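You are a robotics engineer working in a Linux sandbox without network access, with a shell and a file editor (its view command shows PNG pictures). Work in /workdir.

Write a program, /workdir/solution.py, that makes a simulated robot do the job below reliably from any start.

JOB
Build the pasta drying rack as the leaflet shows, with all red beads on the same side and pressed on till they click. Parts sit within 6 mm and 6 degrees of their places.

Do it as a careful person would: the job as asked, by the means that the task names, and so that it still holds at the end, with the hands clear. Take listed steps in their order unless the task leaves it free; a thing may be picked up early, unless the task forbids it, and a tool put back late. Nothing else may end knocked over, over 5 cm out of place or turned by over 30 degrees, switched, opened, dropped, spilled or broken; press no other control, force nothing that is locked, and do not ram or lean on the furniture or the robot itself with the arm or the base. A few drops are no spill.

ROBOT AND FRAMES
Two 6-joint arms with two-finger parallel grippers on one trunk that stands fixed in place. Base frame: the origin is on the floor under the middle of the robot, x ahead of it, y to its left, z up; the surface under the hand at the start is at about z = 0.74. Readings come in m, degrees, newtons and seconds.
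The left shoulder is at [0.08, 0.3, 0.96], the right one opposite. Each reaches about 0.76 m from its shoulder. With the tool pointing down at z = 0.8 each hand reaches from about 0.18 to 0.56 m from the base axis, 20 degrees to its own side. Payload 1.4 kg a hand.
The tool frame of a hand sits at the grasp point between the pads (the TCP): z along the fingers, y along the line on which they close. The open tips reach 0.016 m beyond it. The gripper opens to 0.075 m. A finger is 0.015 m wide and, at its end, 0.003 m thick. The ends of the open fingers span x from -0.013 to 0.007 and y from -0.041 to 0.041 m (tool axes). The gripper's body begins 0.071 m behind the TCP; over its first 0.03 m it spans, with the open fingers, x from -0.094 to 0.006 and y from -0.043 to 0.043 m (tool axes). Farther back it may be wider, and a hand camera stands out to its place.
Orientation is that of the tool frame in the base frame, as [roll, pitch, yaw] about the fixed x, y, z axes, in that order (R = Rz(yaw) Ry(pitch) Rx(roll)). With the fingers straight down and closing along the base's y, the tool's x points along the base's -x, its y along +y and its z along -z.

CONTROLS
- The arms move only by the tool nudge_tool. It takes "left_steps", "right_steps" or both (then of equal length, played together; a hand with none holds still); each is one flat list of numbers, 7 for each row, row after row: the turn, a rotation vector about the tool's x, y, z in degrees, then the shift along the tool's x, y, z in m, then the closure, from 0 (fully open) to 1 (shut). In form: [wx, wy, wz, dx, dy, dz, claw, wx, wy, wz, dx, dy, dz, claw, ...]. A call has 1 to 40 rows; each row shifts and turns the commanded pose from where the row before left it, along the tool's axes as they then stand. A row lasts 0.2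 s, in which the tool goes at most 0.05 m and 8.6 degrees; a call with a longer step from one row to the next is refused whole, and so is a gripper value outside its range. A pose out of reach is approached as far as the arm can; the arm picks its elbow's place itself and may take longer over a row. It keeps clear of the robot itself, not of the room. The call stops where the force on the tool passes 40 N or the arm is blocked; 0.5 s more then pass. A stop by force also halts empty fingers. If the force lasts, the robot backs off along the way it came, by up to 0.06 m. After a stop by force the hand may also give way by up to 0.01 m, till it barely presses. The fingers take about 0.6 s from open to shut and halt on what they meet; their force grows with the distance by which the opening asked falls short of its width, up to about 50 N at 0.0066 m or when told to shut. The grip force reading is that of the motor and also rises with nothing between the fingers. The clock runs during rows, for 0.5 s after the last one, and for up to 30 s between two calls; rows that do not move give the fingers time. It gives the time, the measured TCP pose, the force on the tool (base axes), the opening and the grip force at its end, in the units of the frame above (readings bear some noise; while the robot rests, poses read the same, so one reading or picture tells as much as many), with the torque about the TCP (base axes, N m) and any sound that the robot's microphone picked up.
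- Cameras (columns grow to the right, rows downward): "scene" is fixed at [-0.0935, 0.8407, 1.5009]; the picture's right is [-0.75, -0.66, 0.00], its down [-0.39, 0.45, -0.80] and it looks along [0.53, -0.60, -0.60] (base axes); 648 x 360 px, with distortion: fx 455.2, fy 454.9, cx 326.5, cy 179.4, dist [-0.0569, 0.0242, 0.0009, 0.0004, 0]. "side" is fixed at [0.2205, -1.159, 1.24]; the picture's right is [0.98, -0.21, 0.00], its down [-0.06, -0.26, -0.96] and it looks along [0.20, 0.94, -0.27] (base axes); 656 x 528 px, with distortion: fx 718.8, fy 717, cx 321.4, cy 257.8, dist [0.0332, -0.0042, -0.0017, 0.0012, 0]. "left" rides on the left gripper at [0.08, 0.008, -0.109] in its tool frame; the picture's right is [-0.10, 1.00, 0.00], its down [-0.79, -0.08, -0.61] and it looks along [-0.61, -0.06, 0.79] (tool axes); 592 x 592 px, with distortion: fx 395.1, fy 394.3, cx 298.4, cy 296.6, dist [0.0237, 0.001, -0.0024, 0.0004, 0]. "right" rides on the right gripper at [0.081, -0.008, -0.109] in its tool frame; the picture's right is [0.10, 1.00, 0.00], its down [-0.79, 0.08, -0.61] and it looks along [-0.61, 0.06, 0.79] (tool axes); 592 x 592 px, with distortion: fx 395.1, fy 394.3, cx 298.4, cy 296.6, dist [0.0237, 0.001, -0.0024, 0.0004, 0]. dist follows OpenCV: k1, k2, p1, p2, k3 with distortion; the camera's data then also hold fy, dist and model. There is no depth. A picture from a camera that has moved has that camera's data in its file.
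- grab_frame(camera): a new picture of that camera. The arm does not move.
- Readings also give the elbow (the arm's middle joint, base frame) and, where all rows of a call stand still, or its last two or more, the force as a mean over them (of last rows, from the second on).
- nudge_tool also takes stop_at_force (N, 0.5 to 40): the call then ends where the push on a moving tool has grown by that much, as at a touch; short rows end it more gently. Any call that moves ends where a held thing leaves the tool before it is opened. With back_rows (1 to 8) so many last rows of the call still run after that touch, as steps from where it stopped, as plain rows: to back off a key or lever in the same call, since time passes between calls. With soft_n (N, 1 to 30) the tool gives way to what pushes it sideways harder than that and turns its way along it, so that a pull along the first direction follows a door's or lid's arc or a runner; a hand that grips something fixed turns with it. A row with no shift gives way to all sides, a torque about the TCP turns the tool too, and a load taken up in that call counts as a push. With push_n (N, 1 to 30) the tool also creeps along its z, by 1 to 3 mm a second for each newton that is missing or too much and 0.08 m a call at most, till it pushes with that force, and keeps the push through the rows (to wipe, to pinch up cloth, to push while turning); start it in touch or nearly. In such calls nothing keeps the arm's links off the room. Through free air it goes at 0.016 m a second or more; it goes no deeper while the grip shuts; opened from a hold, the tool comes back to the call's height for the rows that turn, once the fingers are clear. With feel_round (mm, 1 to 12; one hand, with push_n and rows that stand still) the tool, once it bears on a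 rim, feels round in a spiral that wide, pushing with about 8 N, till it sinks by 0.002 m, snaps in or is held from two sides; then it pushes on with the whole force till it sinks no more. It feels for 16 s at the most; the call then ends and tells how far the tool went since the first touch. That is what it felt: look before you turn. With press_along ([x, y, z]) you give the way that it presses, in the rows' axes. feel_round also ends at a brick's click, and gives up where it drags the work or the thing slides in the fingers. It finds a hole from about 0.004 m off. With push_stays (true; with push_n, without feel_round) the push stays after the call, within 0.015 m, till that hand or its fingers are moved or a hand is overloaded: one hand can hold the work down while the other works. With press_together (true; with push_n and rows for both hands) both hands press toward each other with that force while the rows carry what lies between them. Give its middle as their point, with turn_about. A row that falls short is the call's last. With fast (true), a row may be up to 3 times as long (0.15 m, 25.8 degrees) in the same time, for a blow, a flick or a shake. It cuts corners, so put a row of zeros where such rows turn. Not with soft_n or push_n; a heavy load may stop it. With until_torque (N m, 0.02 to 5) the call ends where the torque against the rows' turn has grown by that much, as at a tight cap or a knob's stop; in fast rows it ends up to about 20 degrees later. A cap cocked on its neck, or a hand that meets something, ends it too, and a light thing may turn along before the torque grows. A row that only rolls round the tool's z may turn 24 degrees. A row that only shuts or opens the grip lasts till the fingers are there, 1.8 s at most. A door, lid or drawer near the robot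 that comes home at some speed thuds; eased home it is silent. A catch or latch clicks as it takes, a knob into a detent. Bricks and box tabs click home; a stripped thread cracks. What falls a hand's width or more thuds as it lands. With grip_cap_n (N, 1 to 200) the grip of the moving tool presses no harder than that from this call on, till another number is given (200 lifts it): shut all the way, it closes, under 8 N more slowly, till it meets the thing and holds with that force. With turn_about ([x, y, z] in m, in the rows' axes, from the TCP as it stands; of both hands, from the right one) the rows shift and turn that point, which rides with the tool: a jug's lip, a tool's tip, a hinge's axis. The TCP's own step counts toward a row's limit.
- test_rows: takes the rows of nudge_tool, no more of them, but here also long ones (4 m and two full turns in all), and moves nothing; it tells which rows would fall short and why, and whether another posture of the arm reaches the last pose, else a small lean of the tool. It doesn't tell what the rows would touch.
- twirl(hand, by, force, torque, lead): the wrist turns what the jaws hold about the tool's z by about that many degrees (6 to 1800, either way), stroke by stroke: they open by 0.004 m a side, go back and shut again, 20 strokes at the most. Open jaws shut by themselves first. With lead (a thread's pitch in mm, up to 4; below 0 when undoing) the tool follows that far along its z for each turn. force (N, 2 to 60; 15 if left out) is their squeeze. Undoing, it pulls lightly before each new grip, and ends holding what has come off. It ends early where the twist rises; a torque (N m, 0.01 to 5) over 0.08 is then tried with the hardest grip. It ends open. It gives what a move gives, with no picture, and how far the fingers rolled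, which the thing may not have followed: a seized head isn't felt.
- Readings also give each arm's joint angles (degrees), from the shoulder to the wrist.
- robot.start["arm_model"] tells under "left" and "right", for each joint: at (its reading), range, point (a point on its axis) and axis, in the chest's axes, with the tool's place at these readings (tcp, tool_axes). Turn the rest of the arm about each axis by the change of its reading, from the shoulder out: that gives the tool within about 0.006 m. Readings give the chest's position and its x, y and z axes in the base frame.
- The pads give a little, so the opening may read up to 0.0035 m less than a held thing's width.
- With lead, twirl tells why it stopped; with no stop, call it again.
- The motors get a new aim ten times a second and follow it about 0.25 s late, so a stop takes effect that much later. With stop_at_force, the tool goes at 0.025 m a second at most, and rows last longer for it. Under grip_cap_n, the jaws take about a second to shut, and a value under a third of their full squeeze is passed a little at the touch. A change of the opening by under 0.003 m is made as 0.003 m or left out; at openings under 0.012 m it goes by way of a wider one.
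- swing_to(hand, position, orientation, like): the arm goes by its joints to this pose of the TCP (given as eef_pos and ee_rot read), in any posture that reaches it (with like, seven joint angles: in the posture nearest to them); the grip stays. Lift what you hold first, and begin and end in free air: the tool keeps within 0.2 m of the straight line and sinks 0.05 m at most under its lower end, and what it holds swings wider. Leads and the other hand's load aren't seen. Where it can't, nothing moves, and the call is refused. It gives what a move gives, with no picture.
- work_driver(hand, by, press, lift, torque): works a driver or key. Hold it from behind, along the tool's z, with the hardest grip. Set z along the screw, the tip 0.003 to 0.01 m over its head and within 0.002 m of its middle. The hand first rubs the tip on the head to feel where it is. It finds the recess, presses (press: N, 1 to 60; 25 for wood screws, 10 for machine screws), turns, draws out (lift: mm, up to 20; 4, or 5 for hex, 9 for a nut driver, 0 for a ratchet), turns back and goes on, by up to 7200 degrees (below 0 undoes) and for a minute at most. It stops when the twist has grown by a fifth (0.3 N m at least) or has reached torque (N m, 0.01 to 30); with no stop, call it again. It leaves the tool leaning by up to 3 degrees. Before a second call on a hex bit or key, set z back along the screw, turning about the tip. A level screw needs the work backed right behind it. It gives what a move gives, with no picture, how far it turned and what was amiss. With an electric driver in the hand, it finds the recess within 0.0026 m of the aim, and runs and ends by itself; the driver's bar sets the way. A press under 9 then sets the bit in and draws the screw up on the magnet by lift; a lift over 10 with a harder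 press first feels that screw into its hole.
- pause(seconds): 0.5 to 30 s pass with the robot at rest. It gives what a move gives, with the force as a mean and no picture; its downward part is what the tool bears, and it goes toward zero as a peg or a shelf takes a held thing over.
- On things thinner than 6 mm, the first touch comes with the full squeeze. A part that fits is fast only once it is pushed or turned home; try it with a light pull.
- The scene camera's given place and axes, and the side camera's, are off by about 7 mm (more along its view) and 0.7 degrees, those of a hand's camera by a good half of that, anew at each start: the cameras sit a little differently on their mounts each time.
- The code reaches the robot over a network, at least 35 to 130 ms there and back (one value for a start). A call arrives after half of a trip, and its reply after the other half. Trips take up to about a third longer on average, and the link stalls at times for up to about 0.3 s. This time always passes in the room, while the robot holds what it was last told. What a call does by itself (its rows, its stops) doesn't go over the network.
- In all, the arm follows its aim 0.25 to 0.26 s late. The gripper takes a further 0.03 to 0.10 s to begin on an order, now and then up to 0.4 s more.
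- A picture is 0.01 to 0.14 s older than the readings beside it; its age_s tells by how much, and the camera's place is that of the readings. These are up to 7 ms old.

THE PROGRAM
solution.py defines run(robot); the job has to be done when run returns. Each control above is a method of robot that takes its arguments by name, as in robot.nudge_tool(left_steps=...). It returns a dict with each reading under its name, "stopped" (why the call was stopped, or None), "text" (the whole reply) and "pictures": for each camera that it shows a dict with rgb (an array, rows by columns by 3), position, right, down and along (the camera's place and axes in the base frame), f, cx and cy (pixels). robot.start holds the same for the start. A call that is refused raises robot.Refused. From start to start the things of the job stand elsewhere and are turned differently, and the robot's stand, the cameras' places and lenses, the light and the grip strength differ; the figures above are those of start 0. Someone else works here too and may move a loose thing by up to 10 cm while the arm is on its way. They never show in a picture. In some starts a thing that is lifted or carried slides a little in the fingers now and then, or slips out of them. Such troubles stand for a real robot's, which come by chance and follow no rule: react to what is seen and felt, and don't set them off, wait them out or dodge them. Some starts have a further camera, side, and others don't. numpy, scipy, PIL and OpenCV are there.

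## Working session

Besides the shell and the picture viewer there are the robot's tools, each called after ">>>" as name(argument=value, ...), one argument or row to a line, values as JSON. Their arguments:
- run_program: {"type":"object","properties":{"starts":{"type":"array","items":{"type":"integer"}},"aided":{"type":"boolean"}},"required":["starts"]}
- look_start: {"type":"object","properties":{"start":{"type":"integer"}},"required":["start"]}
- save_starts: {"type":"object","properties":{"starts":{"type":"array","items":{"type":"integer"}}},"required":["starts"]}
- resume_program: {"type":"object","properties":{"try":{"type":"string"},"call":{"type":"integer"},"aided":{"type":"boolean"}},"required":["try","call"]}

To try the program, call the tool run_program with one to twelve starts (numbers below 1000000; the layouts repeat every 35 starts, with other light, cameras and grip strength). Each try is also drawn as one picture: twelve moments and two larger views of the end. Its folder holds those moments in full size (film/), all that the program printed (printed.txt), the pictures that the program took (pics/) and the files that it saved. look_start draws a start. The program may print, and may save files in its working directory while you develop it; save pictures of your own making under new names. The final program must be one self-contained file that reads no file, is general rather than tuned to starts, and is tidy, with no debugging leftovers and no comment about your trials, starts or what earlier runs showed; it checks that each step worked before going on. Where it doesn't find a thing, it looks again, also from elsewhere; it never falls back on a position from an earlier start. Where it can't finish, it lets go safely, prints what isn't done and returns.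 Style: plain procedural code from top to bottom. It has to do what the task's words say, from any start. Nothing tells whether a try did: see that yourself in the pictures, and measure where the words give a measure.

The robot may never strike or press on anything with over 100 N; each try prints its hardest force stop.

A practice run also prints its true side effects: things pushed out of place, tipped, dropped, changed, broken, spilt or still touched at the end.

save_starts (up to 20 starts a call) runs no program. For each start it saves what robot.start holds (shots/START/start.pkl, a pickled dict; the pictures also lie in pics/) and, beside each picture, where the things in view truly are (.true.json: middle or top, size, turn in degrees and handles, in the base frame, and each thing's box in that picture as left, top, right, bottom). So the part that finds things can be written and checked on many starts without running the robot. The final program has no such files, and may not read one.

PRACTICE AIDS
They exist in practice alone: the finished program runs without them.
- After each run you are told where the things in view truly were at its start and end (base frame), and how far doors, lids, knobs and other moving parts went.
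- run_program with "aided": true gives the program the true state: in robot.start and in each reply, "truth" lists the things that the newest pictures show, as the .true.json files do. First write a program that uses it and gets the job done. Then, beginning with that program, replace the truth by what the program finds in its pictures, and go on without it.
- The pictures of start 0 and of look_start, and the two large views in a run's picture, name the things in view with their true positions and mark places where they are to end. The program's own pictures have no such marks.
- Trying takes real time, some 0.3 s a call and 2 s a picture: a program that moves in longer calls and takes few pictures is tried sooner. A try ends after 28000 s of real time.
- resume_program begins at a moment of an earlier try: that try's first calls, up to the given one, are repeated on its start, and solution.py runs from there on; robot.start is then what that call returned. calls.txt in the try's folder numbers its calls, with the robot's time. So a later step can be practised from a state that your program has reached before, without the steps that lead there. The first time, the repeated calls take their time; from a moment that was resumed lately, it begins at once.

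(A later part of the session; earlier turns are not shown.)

```bash
cd /workdir && cat src/d_*.py src/e_*.py src/f_*.py
```

```text
# ---------------------------------------------------------------- shapes (given in mm)
# A shape is a list of parts. A part has edges (two ends, the normals of two faces, whether it is a
# crease) and, if it is a solid, the planes of its convex hull and a block around it.

def solid(corners, is_round=False, crease=60):
    corners = np.array(corners, float) * MM
    hull, edges = ConvexHull(corners), []
    for face, ends in enumerate(hull.simplices):
        for skip, neighbour in enumerate(hull.neighbors[face]):
            a, b = hull.equations[face, :3], hull.equations[neighbour, :3]
            if neighbour > face and a @ b < 1 - 1e-7:
                edges.append(np.r_[corners[np.delete(ends, skip)].ravel(), a, b, a @ b < math.cos(crease * DEG)])
    low, high = corners.min(0), corners.max(0)
    return {'edges': np.array(edges), 'planes': np.unique(hull.equations.round(7), axis=0),
            'middle': (low + high) / 2, 'half': (high - low) / 2, 'round': is_round}


def slab(x, y, levels):
    """A solid with a rectangular section around x, y; levels are (z, half length, half width)."""
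    return solid([(x + i * a, y + j * b, z) for z, a, b in levels for i in (-1, 1) for j in (-1, 1)])


def block(x, y, half_x, half_y, low, high):
    return slab(x, y, [(low, half_x, half_y), (high, half_x, half_y)])


def circle(x, radius, y=0, z=0):
    return [(x, y + radius * math.cos(a), z + radius * math.sin(a)) for a in np.arange(24) * math.pi / 12]


def turned(profile):
    """A solid turned about the x axis; the profile is a list of (x, radius)."""
    return solid([point for x, radius in profile for point in circle(x, radius)], True, 50)


def rim(corners, normal):
    """A closed line on a face, such as the mouth of a hole."""
    corners = np.array(corners, float) * MM
    return {'edges': np.array([np.r_[a, b, normal, normal, 1] for a, b in zip(corners, np.roll(corners, -1, 0))])}


def rectangle(x, half_x, half_y, z):
    return rim([(x + i * half_x, j * half_y, z) for i, j in ((1, 1), (1, -1), (-1, -1), (-1, 1))], [0, 0, 1])


SOCKET, SOCKET_TOP, PLATE_TOP = 105, 52, 18
HOLES, HOLE_HEIGHT, BAR_HALF = (-100, -60, -20, 20, 60, 100), 215, 8
ROD_TIP, HEAD_HALF, BEAD_HALF = 250, 10, 10.5

FOOT = [slab(0, 0, [(0, 134.3, 73.7), (16.8, 134.3, 73.7), (PLATE_TOP, 133.1, 72.5)])]
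FOOT += [block(x, 0, 19.3, 26.2, PLATE_TOP, SOCKET_TOP) for x in (-SOCKET, SOCKET)]
FOOT += [rectangle(x, 10, 16.7, SOCKET_TOP) for x in (-SOCKET, SOCKET)]
UPRIGHT = [block(0, 0, 7.8, 14.8, 0, 200.2), block(0, 0, BAR_HALF, 118, 200.2, 229.8)]
UPRIGHT += [rim(circle(side * BAR_HALF, 6.5, y, HOLE_HEIGHT), [side, 0, 0]) for y in HOLES for side in (-1, 1)]
ROD = [turned([(-HEAD_HALF, 6.8), (-5.5, 11.4), (9.3, 11.4), (HEAD_HALF, 10.7)]),
       turned([(HEAD_HALF, 5.9), (ROD_TIP - 1.2, 5.9), (ROD_TIP - 0.2, 4.9)])]
BEAD = [turned([(-10.3, 7), (-5.6, 11.4), (9.9, 11.4), (BEAD_HALF, 10.8)]), rim(circle(10, 6.2), [1, 0, 0])]
TRAY = [dict(block(0, 0, 78, 55, 0, 18), edges=np.zeros((0, 13))),
        rim([(math.copysign(72, math.cos(a)) + 6 * math.cos(a), math.copysign(49, math.sin(a)) + 6 * math.sin(a), 18)
             for a in np.add.outer(np.arange(4) * 90, [1, 30, 60, 89]).ravel() * DEG], [0, 0, 1])]
HOLDER = [block(0, 0, 61.8, 59.7, 0, 11.5)] + [block(x, 0, 16.8, 23.6, 11.5, 36) for x in (-32, 32)]
CRADLE = [block(0, 0, 90.5, 120.5, 0, 4)] + [block(x, 0, 6, 120.5, 4, 20) for x in (-80, 80)]
STRIP = [block(0, 0, 160, 18, 0, 5)] + [block(0, y, 156, 2, 5, 8) for y in (-10, 10)]
LEAFLET = [block(0.5, 0, 0.5, 209.5, 2, 301), dict(block(90, 0, 89, 209.5, 2, 200), edges=np.zeros((0, 13)))]

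FINGER = ((16, -6, 3), (7, -11, 4), (0, -15, 6), (-10, -23, 9), (-20, -31, 13), (-30, -40, 16), (-40, -50, 20),
          (-48, -66, 23), (-56, -94, 26), (-71, -94, 26))       # z, least x and thickness, in the tool's frame
HAND_BODY = [block(-44, 0, 52, 46, -110, -67), block(-44, 0, 33, 33, -200, -110)]
FINGERS = {side: [solid([(x, side * y, z) for z, least, thick in levels for x in (least - 2, 8) for y in (-1, thick + 2)])
                  for levels in (FINGER[:7], FINGER[6:])] for side in (-1, 1)}


def solids(shape):
    return [part for part in shape if 'planes' in part]


# ---------------------------------------------------------------- keeping clear of things

ROOM = [block(500, 0, 1500, 1500, 0, 740), block(0, 0, 160, 440, 835, 900), block(-50, 0, 50, 50, 900, 1700)]


def hand_balls(width):
    """Balls (x, y, z, radius) that fill the gripper and its camera, in the tool's frame."""
    balls = [(x, side * (width / 2 / MM + y), z, 1) for z, least, thick in FINGER for side in (-1, 1)
             for x in np.linspace(least, 6, min((6 - least) // 7 + 1, 6)) for y in ((1, thick - 1) if z <= 0 else (1.5,))]
    balls += [(x, y, z, 12) for x in np.linspace(-84, -4, 5) for y in np.linspace(-33, 33, 4) for z in (-79, -95)]
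    balls += [(-44, 0, z, 33) for z in range(-110, -210, -20)]
    balls += [(x, 0, -125, 9) for x in range(0, 80, 15)] + [(88, 0, -120, 23)]
    return np.array(balls) * MM


def moved_balls(T, balls):
    return np.c_[apply(T, balls[:, :3]), balls[:, 3]]


def shape_balls(shape):
    balls = []
    for part in solids(shape):
        radius = part['half'].min()
        axes = [np.linspace(radius - half, half - radius, int((half - radius) / 0.008 + 1.7)) for half in part['half']]
        balls += [np.r_[part['middle'] + point, radius] for point in itertools.product(*axes)]
    return np.array(balls)


def tool_balls(hand, width=None):
    """Balls of the gripper and of what it holds."""
    balls = [hand_balls(arms[hand]['width'] if width is None else width)]
    for name in things():
        if carrier(name) == hand:
            balls.append(moved_balls(inverse(where(hand)) @ where(name), shape_balls(frames[name]['shape'])))
    return np.vstack(balls)


def link_balls(chain):
    shoulder, elbow, wrist = chain[1:4, :3, 3]
    balls = [np.r_[apply(chain[3], [0.074, 0, 0.065]), 0.04], np.r_[wrist, 0.042]]
    balls += [np.r_[elbow + (wrist - elbow) * share, 0.045] for share in np.linspace(0, 0.85, 7)]
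    return np.array(balls + [np.r_[shoulder + (elbow - shoulder) * share, 0.05] for share in (0.5, 0.75)])


def arm_balls(hand, q, tool):
    chain = links(hand, q)
    return np.vstack([moved_balls(chain[6], tool), link_balls(chain)])


def obstacles(hand, ignore=(), other=True):
    """Blocks of all that the hand must not touch, and the balls of the other arm."""
    placed = [(np.eye(4), part) for part in ROOM]
    for name in things():
        if carrier(name) != hand and name not in ignore:
            placed += [(where(name), part) for part in solids(frames[name]['shape'])]
    second = OTHER[hand]
    return {'into': np.array([inverse(T @ shift(*part['middle'])) for T, part in placed]),
            'half': np.array([part['half'] for _, part in placed]),
            'round': np.array([part['round'] for _, part in placed]),
            'arm': arm_balls(second, true_joints(second), hand_balls(arms[second]['width']))[::-2] if other else None}


def gaps(balls, around):
    """How far each ball is from the blocks."""
    local = balls[:, :3] @ around['into'][:, :3, :3].transpose(0, 2, 1) + around['into'][:, None, :3, 3]
    local[around['round'], :, 1] = length(local[around['round'], :, 1:])
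    local[around['round'], :, 2] = 0
    outside = abs(local) - around['half'][:, None]
    return (length(outside.clip(0)) + outside.max(2).clip(None, 0)).min(0) - balls[:, 3]


def between_arms(mine, theirs):
    return (length(mine[::-2, None, :3] - theirs[:, :3]) - mine[::-2, 3:] - theirs[:, 3]).min() - 0.02


def clearance(balls, around):
    gap = gaps(balls, around).min()
    return gap if around['arm'] is None else min(gap, between_arms(balls, around['arm']))


# ---------------------------------------------------------------- fitting shapes to pictures

JITTER = spread(0.3, 0.07)      # errors that all things in one picture share, as a shift of the camera
SWELL = 0.4 * MM                # round things look thinner or thicker by about this much, as the light falls


def take_picture(camera, reply=None):
    rgb = (reply or state['robot'].grab_frame(camera=camera))['pictures'][camera]['rgb']
    return {'camera': camera + ' camera', 'lens': state['lenses'][camera], 'rgb': rgb, 'posture': posture(),
            'tones': np.sqrt(rgb.astype(np.float32) + 10) * 10}


def hues(picture):
    """The picture without its light and shade, for the shiny tray."""
    logs = np.log(picture['rgb'].astype(np.float32) + 10)
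    return dict({key: picture[key] for key in ('camera', 'lens', 'rgb', 'posture')},
                tones=cv2.GaussianBlur(logs - logs.mean(2, keepdims=True), (0, 0), 0.8) * 150)


def project(lens, points):
    depth = np.maximum(points[..., 2], 1e-3)
    x, y = (points[..., 0] / depth).clip(-1.5, 1.5), (points[..., 1] / depth).clip(-1.5, 1.5)
    k1, k2, p1, p2, k3 = lens['dist']
    r = x * x + y * y
    gain = 1 + r * (k1 + r * (k2 + r * k3))
    return np.stack([lens['f'] * (x * gain + 2 * p1 * x * y + p2 * (r + 2 * x * x)) + lens['cx'],
                     lens['fy'] * (y * gain + p1 * (r + 2 * y * y) + 2 * p2 * x * y) + lens['cy']], -1)


def in_picture(lens, pixels):
    return ((pixels > 4) & (pixels < np.array(lens['size']) - 5)).all(-1)


def hand_screens(T, width):
    fingers = [(T @ shift(0, side * width / 2, 0), part) for side in (-1, 1) for part in FINGERS[side]]
    return fingers + [(T, part) for part in HAND_BODY]


def robot_screens(hands=HANDS):
    """The parts of the robot that can hide things: solids with their poses, and balls."""
    placed = [entry for hand in hands for entry in hand_screens(where(hand), arms[hand]['width'])]
    placed += [(np.eye(4), part) for part in ROOM[1:]]
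    balls = [link_balls(links(hand, true_joints(hand))) for hand in hands]
    return placed, np.vstack([np.zeros((0, 4))] + balls)


def screens_of(names):
    return [(where(name), part) for name in names for part in solids(frames[name]['shape'])]


def behind_balls(points, eye, balls):
    rays, centres = points - eye, balls[:, :3] - eye
    share = (rays @ centres.T / (rays * rays).sum(1)[:, None]).clip(0, 1)
    return length(share[..., None] * rays[:, None] - centres) < balls[:, 3]


def hidden(points, eye, placed, balls=np.zeros((0, 4))):
    out = behind_balls(points, eye, balls).any(1)
    if not placed:
        return out
    bounds = np.array([np.r_[apply(T, part['middle']), length(part['half'])] for T, part in placed])
    for (T, part), near in zip(placed, behind_balls(points, eye, bounds).T):
        near &= ~out
        if near.any():
            normals = part['planes'][:, :3] @ T[:3, :3].T
            height = (points[near] - T[:3, 3]) @ normals.T + part['planes'][:, 3] + 3e-4
            rise = (eye - points[near]) @ normals.T
            share = -height / np.where(abs(rise) < 1e-9, 1e-9, rise)
            out[near] = np.where(rise < 0, share, 0).max(1).clip(0) < np.where(rise >= 0, share, 1).min(1).clip(None, 1)
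    return out


def edge_points(shape, T, lens, gap=4):
    """Points on the outline and creases of a shape at T in the camera, and the edges' directions there."""
    edges, eye = np.vstack([part['edges'] for part in shape]), inverse(T)[:3, 3]
    first, second = (((eye - edges[:, :3]) * edges[:, i:i + 3]).sum(1) > 0 for i in (6, 9))
    edges = edges[(first != second) | (first & (edges[:, 12] > 0))]
    if not len(edges):
        return np.zeros((0, 3)), np.zeros((0, 3))
    along, ray = edges[:, 3:6] - edges[:, :3], (edges[:, :3] + edges[:, 3:6]) / 2 - eye
    ends = np.cumsum(np.r_[0, length(np.cross(along, ray)) / (ray * ray).sum(1) * lens['f']])
    marks = np.interp(np.arange(0.1, ends[-1], max(gap, ends[-1] / 700)), ends, np.arange(len(ends)))
    index = marks.astype(int)
    return edges[index, :3] + (marks - index)[:, None] * along[index], unit(along[index])


def edge_pixels(lens, T, points, directions):
    """Pixels of edge points, the edges' normals there, and how the pixels move with the thing's twist and swell."""
    pixels = project(lens, apply(T, points))
    slopes = np.stack([(project(lens, apply(T, points + step * 1e-5)) - pixels) / 1e-5 for step in np.eye(3)], -1)
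    tangents = unit(np.einsum('nak,nk->na', slopes, directions))
    swelling = slopes @ unit(points * [0, 1, 1])[..., None]
    return pixels, tangents[:, ::-1] * [-1, 1], np.concatenate([slopes, np.cross(points[:, None], slopes), swelling], 2)


def swell_of(name):
    return SWELL * frames[name]['shape'][0]['round']


def visible_edges(picture, poses, rest, balls):
    """For things at poses in the camera: their edge points that nothing hides."""
    camera, out = where(picture['camera']), {}
    placed = rest + [(camera @ T, part) for name, T in poses.items() for part in solids(frames[name]['shape'])]
    for name, T in poses.items():
        points, directions = edge_points(frames[name]['shape'], T, picture['lens'])
        seen = in_picture(picture['lens'], project(picture['lens'], apply(T, points)))
        seen[seen] = ~hidden(apply(camera @ T, points[seen]), camera[:3, 3], placed, balls)
        if name in RODS:        # the edge of a rod does not show against another rod
            others = screens_of(rod for rod in RODS if rod != name and rod in things())
            seen[seen] = ~hidden(apply(camera, apply(T, points[seen]) * 3), camera[:3, 3], others)
        if seen.sum() >= 8:
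            out[name] = points[seen], directions[seen]
    return out


def nearest_edges(picture, pixels, normals, reach):
    """How far along each normal the likeliest edge lies, and how strong it is."""
    if 'sharp' not in picture:
        picture['sharp'] = cv2.GaussianBlur(picture['tones'], (0, 0), 0.7)
    steps, profile = np.arange(-reach - 1, reach + 1.01, 0.5), 0
    for aside in (-1.5, 0, 1.5):
        at = ((pixels + aside * normals[:, ::-1] * [-1, 1])[:, None] + steps[:, None] * normals[:, None]).astype(np.float32)
        profile = profile + cv2.remap(picture['sharp'], at, None, cv2.INTER_LINEAR, borderMode=cv2.BORDER_REPLICATE) / 3
    slope = length(profile[:, 2:] - profile[:, :-2])
    before, here, after, steps = slope[:, :-2], slope[:, 1:-1], slope[:, 2:], steps[2:-2]
    score = np.where((here >= before) & (here > after) & (here > 2), np.sqrt(here) * np.exp(-(steps / reach) ** 2), 0)
    best = np.arange(len(pixels)), score.argmax(1)
    a, b, c = before[best], here[best], after[best]
    return steps[best[1]] + 0.25 * (a - c) / np.minimum(a - 2 * b + c, -1e-6), np.where(score[best] > 0, b, 0)


def edge_maps(picture, blur):
    """At half size, for eight directions of the normal: how much of an edge there is near each pixel."""
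    if blur not in picture:
        if blur == 0:
            soft = cv2.GaussianBlur(picture['tones'], (0, 0), 1.2)
            x, y = (cv2.Sobel(soft, cv2.CV_32F, i, 1 - i, scale=0.125) for i in (1, 0))
            xx, xy, yy = (cv2.resize(cv2.transform(v, np.ones((1, 3))), None, fx=0.5, fy=0.5, interpolation=cv2.INTER_AREA)
                          for v in (x * x, x * y, y * y))
            across = [np.sqrt(abs(xx * math.cos(a) ** 2 + xy * math.sin(2 * a) + yy * math.sin(a) ** 2))
                      for a in np.arange(8) * math.pi / 8]
            picture[0] = np.array([across[i] - across[i - 4] - 0.3 for i in range(8)]).clip(0, 3) / 3
        else:
            picture[blur] = np.array([cv2.GaussianBlur(layer, (0, 0), blur / 2) for layer in edge_maps(picture, 0)])
    return picture[blur]


def rough_fit(picture, pixels, normals, slopes, within):
    """Searches the unknowns (each of deviation 1) for the place where most edges agree, coarse to fine."""
    telling = length(np.einsum('na,nam->nm', normals, slopes)).clip(0.3, 10)
    keep = state['random'].choice(len(pixels), 260, p=telling / telling.sum())
    pixels, normals, slopes = pixels[keep], normals[keep], slopes[keep]
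    sizes, axes = np.linalg.eigh(np.einsum('nam,nak->mk', slopes, slopes) / len(pixels))
    sizes, slopes = np.sqrt(sizes.clip(1e-6)), (slopes @ axes).astype(np.float32)
    layer = np.round(np.arctan2(normals[:, 1], normals[:, 0]) * 8 / math.pi).astype(int) % 8
    best, searched = np.zeros((1, len(sizes))), np.zeros(len(sizes), bool)
    for blur in (6, 3, 3, 1.5, 1.5):
        if blur < min(sizes.max(), within):
            wanted = sizes > blur / 2
            reach = np.where(searched, np.minimum(1, blur * 1.2 / sizes), np.minimum(1.3, within / sizes)) * wanted
            tries = np.repeat(best, (1500 if searched.any() else 4000) // len(best), 0)
            tries = np.vstack([best, tries + state['random'].normal(size=tries.shape) * reach]).astype(np.float32)
            maps = edge_maps(picture, blur)
            x, y = (((pixels[:, i] + 0.5 + tries @ slopes[:, i].T) / 2).astype(int).clip(0, maps.shape[2 - i] - 1) for i in (0, 1))
            score = maps[layer, y, x].mean(1) * (1 - 0.006 * (tries ** 2).sum(1))
            best, searched = tries[np.argsort(-score)[:20]], searched | wanted
    return axes @ best[0]


def fit(picture, names, within=100):
    """Fits things to a picture within what the belief allows. Tells the share of each one's edges that
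    are found, and gives the step of the unknowns and the loss of covariance that the fit stands for."""
    names = [name for name in names if not frames[name]['lost']]
    if not names:
        return {}, None, None
    links_to = [relative(name, picture['camera']) for name in names]
    H = np.vstack([np.eye(7, 6) @ J for _, J in links_to])
    jitter = np.vstack([np.eye(7, 6) @ adjoint(inverse(T)) for T, _ in links_to]) * JITTER
    swells = np.outer([swell_of(name) for name in names], np.eye(7)[6]).ravel()
    sizes, axes = np.linalg.eigh(H @ state['cov'] @ H.T + jitter @ jitter.T + np.diag(swells ** 2))
    sizes = np.sqrt(sizes.clip(1e-12))
    moves = dict(zip(names, (axes * sizes).reshape(len(names), 7, -1)))
    robot, balls = robot_screens()
    rest = robot + screens_of(name for name in things() if name not in names)
    found = np.zeros(len(sizes))
    for reach in (0, 5, 3, 2, 1.5, 1.5):
        poses = {name: T @ from_twist(moves[name][:6] @ found) for name, (T, _) in zip(names, links_to)}
        if reach in (0, 5, 2):
            edges = visible_edges(picture, poses, rest, balls)
        if not edges:
            return {}, None, None
        parts = [edge_pixels(picture['lens'], poses[name], *edges[name]) for name in edges]
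        pixels = np.vstack([part[0] + part[2][..., 6] * (moves[name][6] @ found) for part, name in zip(parts, edges)])
        normals = np.vstack([part[1] for part in parts])
        slopes = np.vstack([part[2] @ moves[name] for part, name in zip(parts, edges)])
        owner = np.repeat(np.arange(len(parts)), [len(part[0]) for part in parts])
        if reach == 0:
            found = rough_fit(picture, pixels, normals, slopes, within)
            continue
        offset, strength = nearest_edges(picture, pixels, normals, reach)
        slopes, step = np.einsum('na,nam->nm', normals, slopes), np.zeros(len(found))
        trust = (np.minimum(strength, 8) / 8) ** 2 / (0.6 ** 2 * np.maximum(1, np.bincount(owner) / 20))[owner]
        for width in (reach / 2, reach / 3, reach / 4, reach / 4):
            weight = trust / (1 + ((offset - slopes @ step) / width) ** 2)
            information = slopes.T @ (slopes * weight[:, None]) + np.eye(len(found))
            step = np.linalg.solve(information, slopes.T @ (weight * offset) - found)
        found = found + step
    agrees = (abs(offset - slopes @ step) < 0.7) & (strength > 0)
    shares = {name: (agrees[owner == i].mean(), (owner == i).sum()) for i, name in enumerate(edges)}
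    state['swell'] = {name: moves[name][6] @ found / MM for name in edges}
    gain = state['cov'] @ H.T @ (axes / sizes)
    return shares, gain @ found, gain @ (np.eye(len(found)) - np.linalg.inv(information)) @ gain.T


def overall(shares):
    return sum(share * count for share, count in shares.values()) / (sum(count for _, count in shares.values()) + 5)


def observe(picture, names, least=0.5, within=100):
    """Takes what a picture shows of these things into the belief. Gives the shares of the first fit."""
    shares, step, loss = fit(picture, names, within)
    good = [name for name, (share, _) in shares.items() if share >= least]
    if overall(shares) < least - 0.1:
        return {name: (0, count) for name, (_, count) in shares.items()}
    if good and len(good) < len(shares):
        shares.update(observe(picture, good, least, within))
    elif good:
        correct(step)
        state['cov'] = state['cov'] - loss
    return shares
```

```bash
cd /workdir && cat src/g_*.py src/h_*.py src/i_*.py
```

```text
# ---------------------------------------------------------------- moving against the joints' friction

KICK = np.array([2.4, 2.0, 1.7, 1.35, 1.5, 1.45])           # pulse that just moves a joint, in lags
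KICK_GAIN = np.array([0.25, 0.55, 0.42, 0.35, 0.33, 0.36])  # step for each degree of pulse beyond that
KICK_NOISE = np.array([0.12, 0.3, 0.15, 0.1, 0.07, 0.05])
LARGEST_KICK = 0.7


def friction(hand, q):
    """The command that leaves the joints free of strain at q, and by how much they trail a moving one."""
    own, load = torques(hand, q)
    lag = np.array([0.33, 0.33, 0.3, 0.75, 0.8, 0.7]) + np.array([0.108] * 3 + [0.2] * 3) * abs(own + load)
    return q - load / STIFFNESS - [0, 0.12, 0.12, 0, 0, 0] + arms[hand]['trim'], lag


def send(commands, fast=False):
    """Plays lists of commanded joint angles, one list for each hand that is to move."""
    swept = {hand: arms[hand].pop('swept', 0) for hand in commands}
    for first in range(0, max(map(len, commands.values())), 40):
        steps = {}
        for hand, path in commands.items():
            arm, rows = arms[hand], []
            arm['swept'] = swept[hand]
            for q in path[first:first + 40]:
                step = twist_of(inverse(arm['command']) @ tool_at(hand, q, True))
                step /= max(1, max(length(step[:3]) / 0.049, length(step[3:]) / 0.148) / (3 if fast else 1))
                turn, move = (step[3:] / DEG).round(2), step[:3].round(4)
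                arm['command'] = arm['command'] @ from_twist(np.r_[move, turn * DEG])
                rows += turn.tolist() + move.tolist() + [float(arm['closure'])]
            steps[hand + '_steps'] = rows
        take_readings(state['robot'].nudge_tool(fast=fast, **steps))
        state['heard'] += ''.join(line for line in state['reply']['text'].splitlines() if line.startswith('heard'))
        if state['reply']['stopped']:
            reason = state['reply']['stopped']
            for hand in commands:
                reset_command(hand)
            raise Failed('the arm was stopped: ' + reason)


def reset_command(hand):
    """Sets the commanded pose to the present one."""
    reply = state['reply']
    arms[hand]['command'] = read_pose(reply, hand)
    try:
        take_readings(state['robot'].swing_to(hand=hand, position=list(reply[hand + '_eef_pos']),
                                              orientation=list(reply[hand + '_ee_rot'])))
    except state['robot'].Refused:
        pass


def leading(hand, path):
    """The commands for a list of true joint angles, each ahead by the joint's lag and backlash."""
    arm, commands, last, lead = arms[hand], [], true_joints(hand), np.zeros(6)
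    slack = arm['slack']
    for q in path:
        lead = np.clip(lead + (q - last) / 0.1, -1, 1)
        slack = np.clip(slack - BACKLASH * (q - last) / 0.1, -BACKLASH, BACKLASH)
        rest, lag = friction(hand, q - joint_errors(hand, q - joint_errors(hand, q)) + arm['slack'] - slack)
        commands.append(rest + lead * lag)
        last = q
    arm['swept'] = np.ptp([true_joints(hand)] + path, axis=0) > 0.6
    return commands + commands[-1:] * 2


def glide(hand, path):
    send({hand: leading(hand, path)})


def in_steps(hand, corners, metres=0.035, degrees=5.0):
    """Joint angles along straight lines between the corners, in steps that begin and end gently."""
    path = []
    for a, b in zip(corners, corners[1:]):
        reach = abs(b - a) @ [0.5, 0.45, 0.35, 0.2, 0.15, 0.05] * DEG
        count = int(max(reach / metres, length(b - a) / degrees)) + 2
        even = np.arange(1, count + 1) / count
        path += [a + (b - a) * share for share in even - np.sin(2 * np.pi * even) / 20]
    return path


def straight(hand, start, goal, metres):
    """Joint angles along a straight line of the tool, and their least room to the limits."""
    step = twist_of(inverse(start) @ goal)
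    count = int(max(length(step[:3]), length(step[3:]) * 0.25) / metres) + 1
    found = [joints_for(hand, start @ from_twist(step * (i + 1) / count)) for i in range(count)]
    return [q for q, _ in found], min(room for _, room in found)


def slide(hand, goal, metres=0.01):
    """Moves the tool on a straight line, by so much in each row."""
    path, room = straight(hand, where(hand), goal, metres)
    if room < 0.5:
        raise NoWay('a place is out of reach')
    glide(hand, path)


def best_joint_steps(effect, miss):
    """The joint steps that leave the least miss, allowing for how unsure each joint's step is."""
    noise, best = length(effect.T), (np.inf, None)
    for used in itertools.product((False, True), repeat=6):
        used, steps = np.array(used), np.zeros(6)
        if used.any():
            part = effect[:, used]
            steps[used] = np.linalg.solve(part.T @ part + np.diag((0.05 * noise[used]) ** 2 + 0.05), part.T @ miss)
            unsure = np.hypot(KICK_NOISE, np.minimum(0.3 * abs(steps), 0.15)) * noise * used
            rest = abs(effect @ steps - miss)
            cost = np.sum(rest ** 2 + 100 * (rest - 0.7).clip(0) ** 2) + np.sum(unsure ** 2)
            if cost < best[0]:
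                best = cost, steps
    return best[1]


def kick(hand, steps):
    """Moves joints by small steps: a short pulse for the finest, a held command for the others."""
    arm = arms[hand]
    before = arm['q']
    rest, lag = friction(hand, before)
    pulsed = (steps != 0) & (abs(steps) < LARGEST_KICK)
    way = (steps > 0).astype(int), np.arange(6)
    held = np.where(pulsed, rest, rest + steps + np.sign(steps) * lag)
    peak = np.where(pulsed, rest + np.sign(steps) * (KICK * lag + arm['extra'][way]) + steps / KICK_GAIN, held)
    send({hand: [held, peak, held]}, fast=True)
    short = (steps - (arm['q'] - before)) * (steps != 0)
    arm['trim'] = np.clip(arm['trim'] + short * np.where(pulsed, 0.1 / KICK_GAIN, 0.4), -lag, lag)
    arm['extra'][way] = np.clip(arm['extra'][way] + 0.25 * short * np.sign(steps) * pulsed / KICK_GAIN, -0.5 * lag, 0.8 * lag)


def settle(hand, goal, tolerance, point=np.eye(4), tries=12, blend=np.eye(6)):
    """Brings a frame fixed on the tool to a goal, within a tolerance on the blended miss in that frame's axes."""
    weights = blend / tolerance[:, None]
    for left in range(tries, -1, -1):
        chain = links(hand, true_joints(hand))
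        back = inverse(chain[6] @ point)
        miss = weights @ twist_of(back @ goal)
        if abs(miss).max() < 1 or not left:
            return abs(miss).max() < 1
        kick(hand, best_joint_steps(weights @ adjoint(back) @ screws(chain) * DEG, miss))


def set_fingers(hand, width):
    """Opens or shuts the fingers to a width, with the arm at rest."""
    arms[hand]['closure'] = float(np.clip(1 - width / 0.075, 0, 1))
    send({hand: [friction(hand, arms[hand]['q'])[0]] * 5})


# ---------------------------------------------------------------- finding ways and viewpoints

LEVERS = np.array([0.55, 0.55, 0.45, 0.3, 0.25, 0.15]) * DEG
PARK = {'left': np.array([50, -25, 110, 70, 0, 0.0]), 'right': np.array([-50, -25, 110, 70, 0, 0.0])}


def find_way(hand, start, goal, room_at, margin):
    """Corners of a way in joint space that keeps a margin, less near its ends. None if there is none."""
    ends = [(q, room_at(q) - 0.002) for q in (start, goal)]

    def free_until(a, b):
        total, gone = length((b - a) * LEVERS) + 1e-9, 0.0
        while True:
            q = a + (b - a) * min(1, gone / total)
            spare = room_at(q) - min([margin] + [room + 0.2 * length((q - end) * LEVERS) for end, room in ends])
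            if spare < 0 or gone >= total:
                return 1.0 if spare >= 0 else max(0, gone - 0.03) / total
            gone += max(0.008, spare * 0.8)

    random, trees, way = state['random'], [[[start]], [[goal]]], [start, goal]
    for attempt in range(500 if free_until(start, goal) < 1 else 0):
        aim, size = start if random.random() < 0.5 else goal, random.choice([6, 15, 30])
        if random.random() < 0.5:
            aim = joints_for(hand, shift(*(random.normal(size=3) + [-0.5, 0, 0.3]) * size * 0.004) @ tool_at(hand, aim))[0]
        else:
            aim = aim + random.normal(size=6) * size
        aim, reached = aim.clip(LIMITS[0] + [50, 20, 20, 5, 5, 5], LIMITS[1] - [50, 20, 15, 5, 5, 5]), []
        for tree in trees[::1 if attempt % 2 else -1]:
            branch = min(tree, key=lambda nodes: length((nodes[-1] - aim) * LEVERS))
            share = free_until(branch[-1], aim)
            aim = branch[-1] + (aim - branch[-1]) * share
            tree.append(branch + [aim])
            reached.append(share)
        way = trees[0][-1] + trees[1][-1][-2::-1] if reached[1] == 1 else None
        if way:
            break
    for _ in range(40 if way and len(way) > 2 else 0):
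        i, j = sorted(random.choice(len(way) - 1, 2, replace=False)) if len(way) > 2 else (0, 0)
        a, b = (way[k] + (way[k + 1] - way[k]) * random.choice([0, random.random(), 1]) for k in (i, j))
        if j > i and free_until(a, b) == 1:
            way = way[:i + 1] + [a, b] + way[j + 1:]
            way = [q for k, q in enumerate(way) if k == 0 or length(q - way[k - 1]) > 0.01]
    return way


def travel(hand, goal, margin=0.03):
    """Takes the arm to these true joint angles through free air."""
    tool, around = tool_balls(hand), obstacles(hand)
    arms[hand]['trim'] = np.zeros(6)
    for room in (margin, margin * 0.6, margin * 0.3):
        way = find_way(hand, true_joints(hand), goal, lambda q: clearance(arm_balls(hand, q, tool), around), room)
        if way:
            return glide(hand, in_steps(hand, way))
    raise NoWay('there is no free way for the %s arm' % hand)


# ---------------------------------------------------------------- finding things by their colours
# A pattern is a list of groups of points (mm) that should have a colour, or should not. Its first
# point is the one that is put on pixels of that colour.

COLOURS = {'table': (0, 0, 0.05, 0.07), 'dark': (0.35, -0.22, 0.15, 0.15), 'light': (0.03, -0.19, 0.12, 0.1),
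           'red': (0.8, 0.07, 0.27, 0.16), 'pale': (-0.08, 0.19, 0.1, 0.11)}   # against the table's, and deviations
LEAN = rot_y(29.5)


def grid(xs, ys, zs):
    return list(itertools.product(xs, ys, zs))


def ring(half_x, half_y, z):
    return (grid(np.linspace(-0.8, 0.8, 5) * half_x, (-half_y, half_y), [z])
            + grid((-half_x, half_x), np.linspace(-0.8, 0.8, 4) * half_y, [z]))


BEAD_PLACES = (27, -27, 81, -81, 135, -135)
PATTERNS = {
    'foot': [('dark', True, [(0, 0, 18)] + ring(127, 67, 18)), ('dark', True, grid((-60, -20, 20, 60), (-35, 0, 35), [18])),
             ('dark', False, ring(155, 92, 12))],
    'cradle': [('light', True, grid((0, -55, 55), (20, -20, 60, -60, 100, -100), [23])),
               ('dark', True, grid((-80, -30, 30, 80), (-80, -40, 0, 40, 80), [16])),
               ('light', True, grid([-127], [y + side for y in HOLES for side in (-7, 7)], [27]) + grid([112], HOLES, [23])),
               ('dark', False, ring(115, 140, 10))],
    'holder': [('dark', True, grid((32, -32), [0], range(50, 200, 20))),
               ('dark', True, grid((32, -32), (-110, -80, -40, 40, 80, 110), [215])),
               ('light', True, ring(52, 50, 12) + grid((32, -32), (-20, 20), [24])), ('dark', False, ring(80, 80, 0))],
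    'strip': [('red', True, grid(BEAD_PLACES, [0], [17])), ('red', False, grid(range(-162, 163, 54), (-10, 10), [10]))],
    'tray': [('pale', True, [(0, 0, 10)] + ring(66, 43, 10)), ('table', True, ring(95, 72, 10))],
    'leaflet': [('pale', True, apply(LEAN, grid([0], (0, -200, -140, -70, 70, 140, 200), (8, 292))
                                     + grid([0], (-202, 202), (50, 100, 150, 200, 250)))),
                ('pale', False, apply(LEAN, grid([0], (-180, -90, 0, 90, 180), (-15, 315))
                                      + grid([0], (-225, 225), (150, 200, 250))))]}


def colour_maps(picture):
    """For each colour: how well each pixel agrees with it, or -1 where it is hidden."""
    logs = np.log(cv2.blur(picture['rgb'], (3, 3)).astype(np.float32) + 10)
    chroma, table = logs[..., ::2] - logs[..., 1:2], np.array([0.15, -0.23])
    some = chroma[::4, ::4].reshape(-1, 2)
    for width in (0.06, 0.04, 0.03, 0.02):
        weight = np.exp(-(length(some - table) / width) ** 2 / 2) + 1e-9
        table = np.clip(weight @ some / weight.sum(), [0.07, -0.33], [0.25, -0.15])
    lens, camera = picture['lens'], where(picture['camera'])
    x, y = np.meshgrid(*(np.arange(4, size, 8.0) for size in lens['size']))
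    rays = np.stack([(x - lens['cx']) / lens['f'], (y - lens['cy']) / lens['fy'], 1 + 0 * x], -1).reshape(-1, 3) @ camera[:3, :3].T
    ends = camera[:3, 3] + rays * ((TABLE + 0.06 - camera[2, 3]) / np.minimum(rays[:, 2:], -0.2))
    mask = hidden(ends, camera[:3, 3], *robot_screens()).reshape(x.shape)
    mask = cv2.resize(mask.astype(np.uint8), lens['size'], interpolation=cv2.INTER_NEAREST)
    mask[[0, -1]] = mask[:, [0, -1]] = 1
    return {name: np.where(mask, -1, np.exp(-length((chroma - table - colour[:2]) / colour[2:]) ** 4 / 4)).astype(np.float32)
            for name, colour in COLOURS.items()}


def best_match(picture, pattern):
    """The score and the pose on the table at which a pattern agrees best with a picture."""
    if 'colours' not in picture:
        picture['colours'] = colour_maps(picture)
    back, lens, random = inverse(where(picture['camera'])), picture['lens'], state['random']
    anchor = np.array(pattern[0][2][0]) * MM

    def values(tries, colour, points):
        cos, sin = np.cos(tries[:, 2:] * DEG), np.sin(tries[:, 2:] * DEG)
        x, y, z = (np.array(points) * MM - anchor).T
        places = np.stack([tries[:, :1] + cos * x - sin * y, tries[:, 1:2] + sin * x + cos * y, TABLE + anchor[2] + z + 0 * cos], -1)
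        pixels = (project(lens, apply(back, places)) + 0.5).astype(int).clip(0, np.array(lens['size']) - 1)
        return picture['colours'][colour][pixels[..., 1], pixels[..., 0]]

    def scores(tries, stride):
        out = 1
        for colour, wanted, points in pattern:
            value = values(tries, colour, points[::stride if len(points) > 8 else 1])
            out = out * np.where(value < 0, 0.3 if wanted else 0.7, value if wanted else 1 - value).mean(1)
        return out

    tries = np.array(grid(np.arange(0.05, 1.0, 0.005), np.arange(-0.8, 0.85, 0.005), [0]))
    tries = tries[values(tries, pattern[0][0], pattern[0][2][:1])[:, 0] > 0.5]
    known = hidden(tries + [0, 0, TABLE + anchor[2]], inverse(back)[:3, 3], screens_of(things()))
    tries = random.permutation(tries[~known])[:1200]
    if not len(tries):
        return 0, np.eye(4)
    tries = (tries[:, None] + np.arange(0, 360, 12)[:, None] * [0, 0, 1]).reshape(-1, 3)
    tries[:, 2] += random.uniform(-6, 6, len(tries))
    score = scores(tries, 3)
    for keep, step in ((150, 8), (60, 5), (30, 3), (10, 1.5)):
        tries = np.repeat(tries[np.argsort(-score)[:keep]], 2400 // keep, 0)
        tries[1:] += random.normal(size=(len(tries) - 1, 3)) * step * [MM, MM, 0.6]
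        score = scores(tries, 1)
    return score.max(), on_table(*tries[score.argmax()]) @ shift(-anchor[0], -anchor[1], 0)


RODS, BEADS = (['%s %d' % (kind, i) for i in range(6)] for kind in ('rod', 'bead'))
UPRIGHTS = ['upright 0', 'upright 1']


def put_on_table(name, T, mm, degrees, shape=None):
    put(name, None, on_table(*T[:2, 3], heading(T)), spread([mm, mm, 0.5], [0.05, 0.05, degrees]), shape)
    set_play(name, spread([3, 3, 0], [0, 0, 1.5]))


def put_found(kind, T):
    """Sets a thing on the table with all that lies in it."""
    shape = {'foot': FOOT, 'cradle': CRADLE, 'holder': HOLDER, 'strip': STRIP, 'tray': TRAY, 'leaflet': None}[kind]
    if kind == 'strip' and T[1, 0] > 0:
        T = T @ rot_z(180)      # the beads' bores face right
    put_on_table(kind if shape else 'stand', T, 60, 10, shape)
    if kind == 'cradle':
        for name, y in zip(RODS, HOLES):
            put(name, kind, shift(-127 * MM, y * MM, 23 * MM), spread([2, 0.6, 1], [0, 0.15, 0.25]), ROD)
    if kind == 'holder':
        for name, x in zip(UPRIGHTS, (-32, 32)):
            put(name, kind, shift(x * MM, 0, 12 * MM), spread([1, 1, 0.5], [2, 2, 2]), UPRIGHT)
    if kind == 'strip':
        for name, x in zip(BEADS, sorted(BEAD_PLACES)):
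            put(name, kind, shift(x * MM, 0, 17 * MM), spread([2, 0.7, 0.4], [0, 0.5, 2]), BEAD)
    if kind == 'leaflet':
        put(kind, 'stand', LEAN, spread(2, 1), LEAFLET)


def fitted():
    return [name for name in things() if name not in ('strip', 'tray')]


def in_view(picture, names):
    """How many edge points of these things a picture should show."""
    set_posture(picture['posture'])
    back, (robot, balls) = inverse(where(picture['camera'])), robot_screens()
    rest = robot + screens_of(name for name in things() if name not in names)
    return sum(len(points) for points, _ in visible_edges(picture, {name: back @ where(name) for name in names}, rest, balls).values())


def stands_free(name):
    """Whether a thing keeps out of the other things."""
    balls = moved_balls(where(name), shape_balls(frames[name]['shape'][:1]))
    return clearance(balls, obstacles('left', family(name), False)) > -0.008


def borne_out(name, first, pictures, within):
    """Fits a thing with all on it to one picture, then to those that show it best. Tells the share of edges found."""
    names, shares = [part for part in family(name) if part in things() and part != 'strip'], {}
    for i in range(5):
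        picture = pictures[0] if i else first
        set_posture(picture['posture'])
        seen = observe(hues(picture) if name == 'tray' else picture, names, 0.5, 100 if i else within)
        shares.update({(i, part): share for part, share in seen.items()})
        if overall(shares) < 0.45:
            break
        rest = [(in_view(other, names), other) for other in pictures if other is not picture]
        pictures = [other for count, other in sorted(rest, key=lambda entry: -entry[0]) if count > 40]
        if not pictures:
            break
    return overall(shares) * (1 if i else 0.85)


def best_guess(name, guesses, place, pictures, within):
    """Tries guesses (weight, picture, pose) of where a thing is, and keeps the best. Tells whether one held."""
    before, now = snapshot(), posture()
    best = 0.55, before
    for weight, first, T in guesses:
        if best[0] < 0.72:
            restore(before)
            place(T)
            merit = weight * borne_out(name, first, pictures, within)
            if merit > best[0] and stands_free(name):
                best = merit, snapshot()
    restore(best[1])
    set_posture(now)
    log('guess', name, round(best[0], 2), where(name)[:3, 3].round(3) if name in frames else '')
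    return best[1] is not before


def colour_guesses(pattern, pictures):
    before, matches = snapshot(), []
    for picture in pictures:
        set_posture(picture['posture'])
        matches.append(best_match(picture, pattern) + (picture,))
    restore(before)
    matches.sort(key=lambda match: -match[0])
    return [(min(1, score / 0.5) ** 0.3, picture, T) for score, T, picture in matches[:4] if score > 0.3]


def find(kind, pictures):
    """Looks for a thing by its colours, and tells whether its edges bear the find out."""
    return best_guess(kind, colour_guesses(PATTERNS[kind], pictures), lambda T: put_found(kind, T), pictures, 6)


def find_near(name, pictures):
    """Looks for a thing with all that is on it around the place where it was."""
    offsets = sorted((offset for offset in grid(*[np.linspace(-0.09, 0.09, 5)] * 2, [0]) if length(offset) < 0.12), key=length)
    guesses = [(1, picture, shift(*offset) @ where(name)) for offset in offsets for picture in pictures[-3:]]
    return best_guess(name, guesses, lambda T: put_on_table(name, T, 25, 8), pictures, 100)
```

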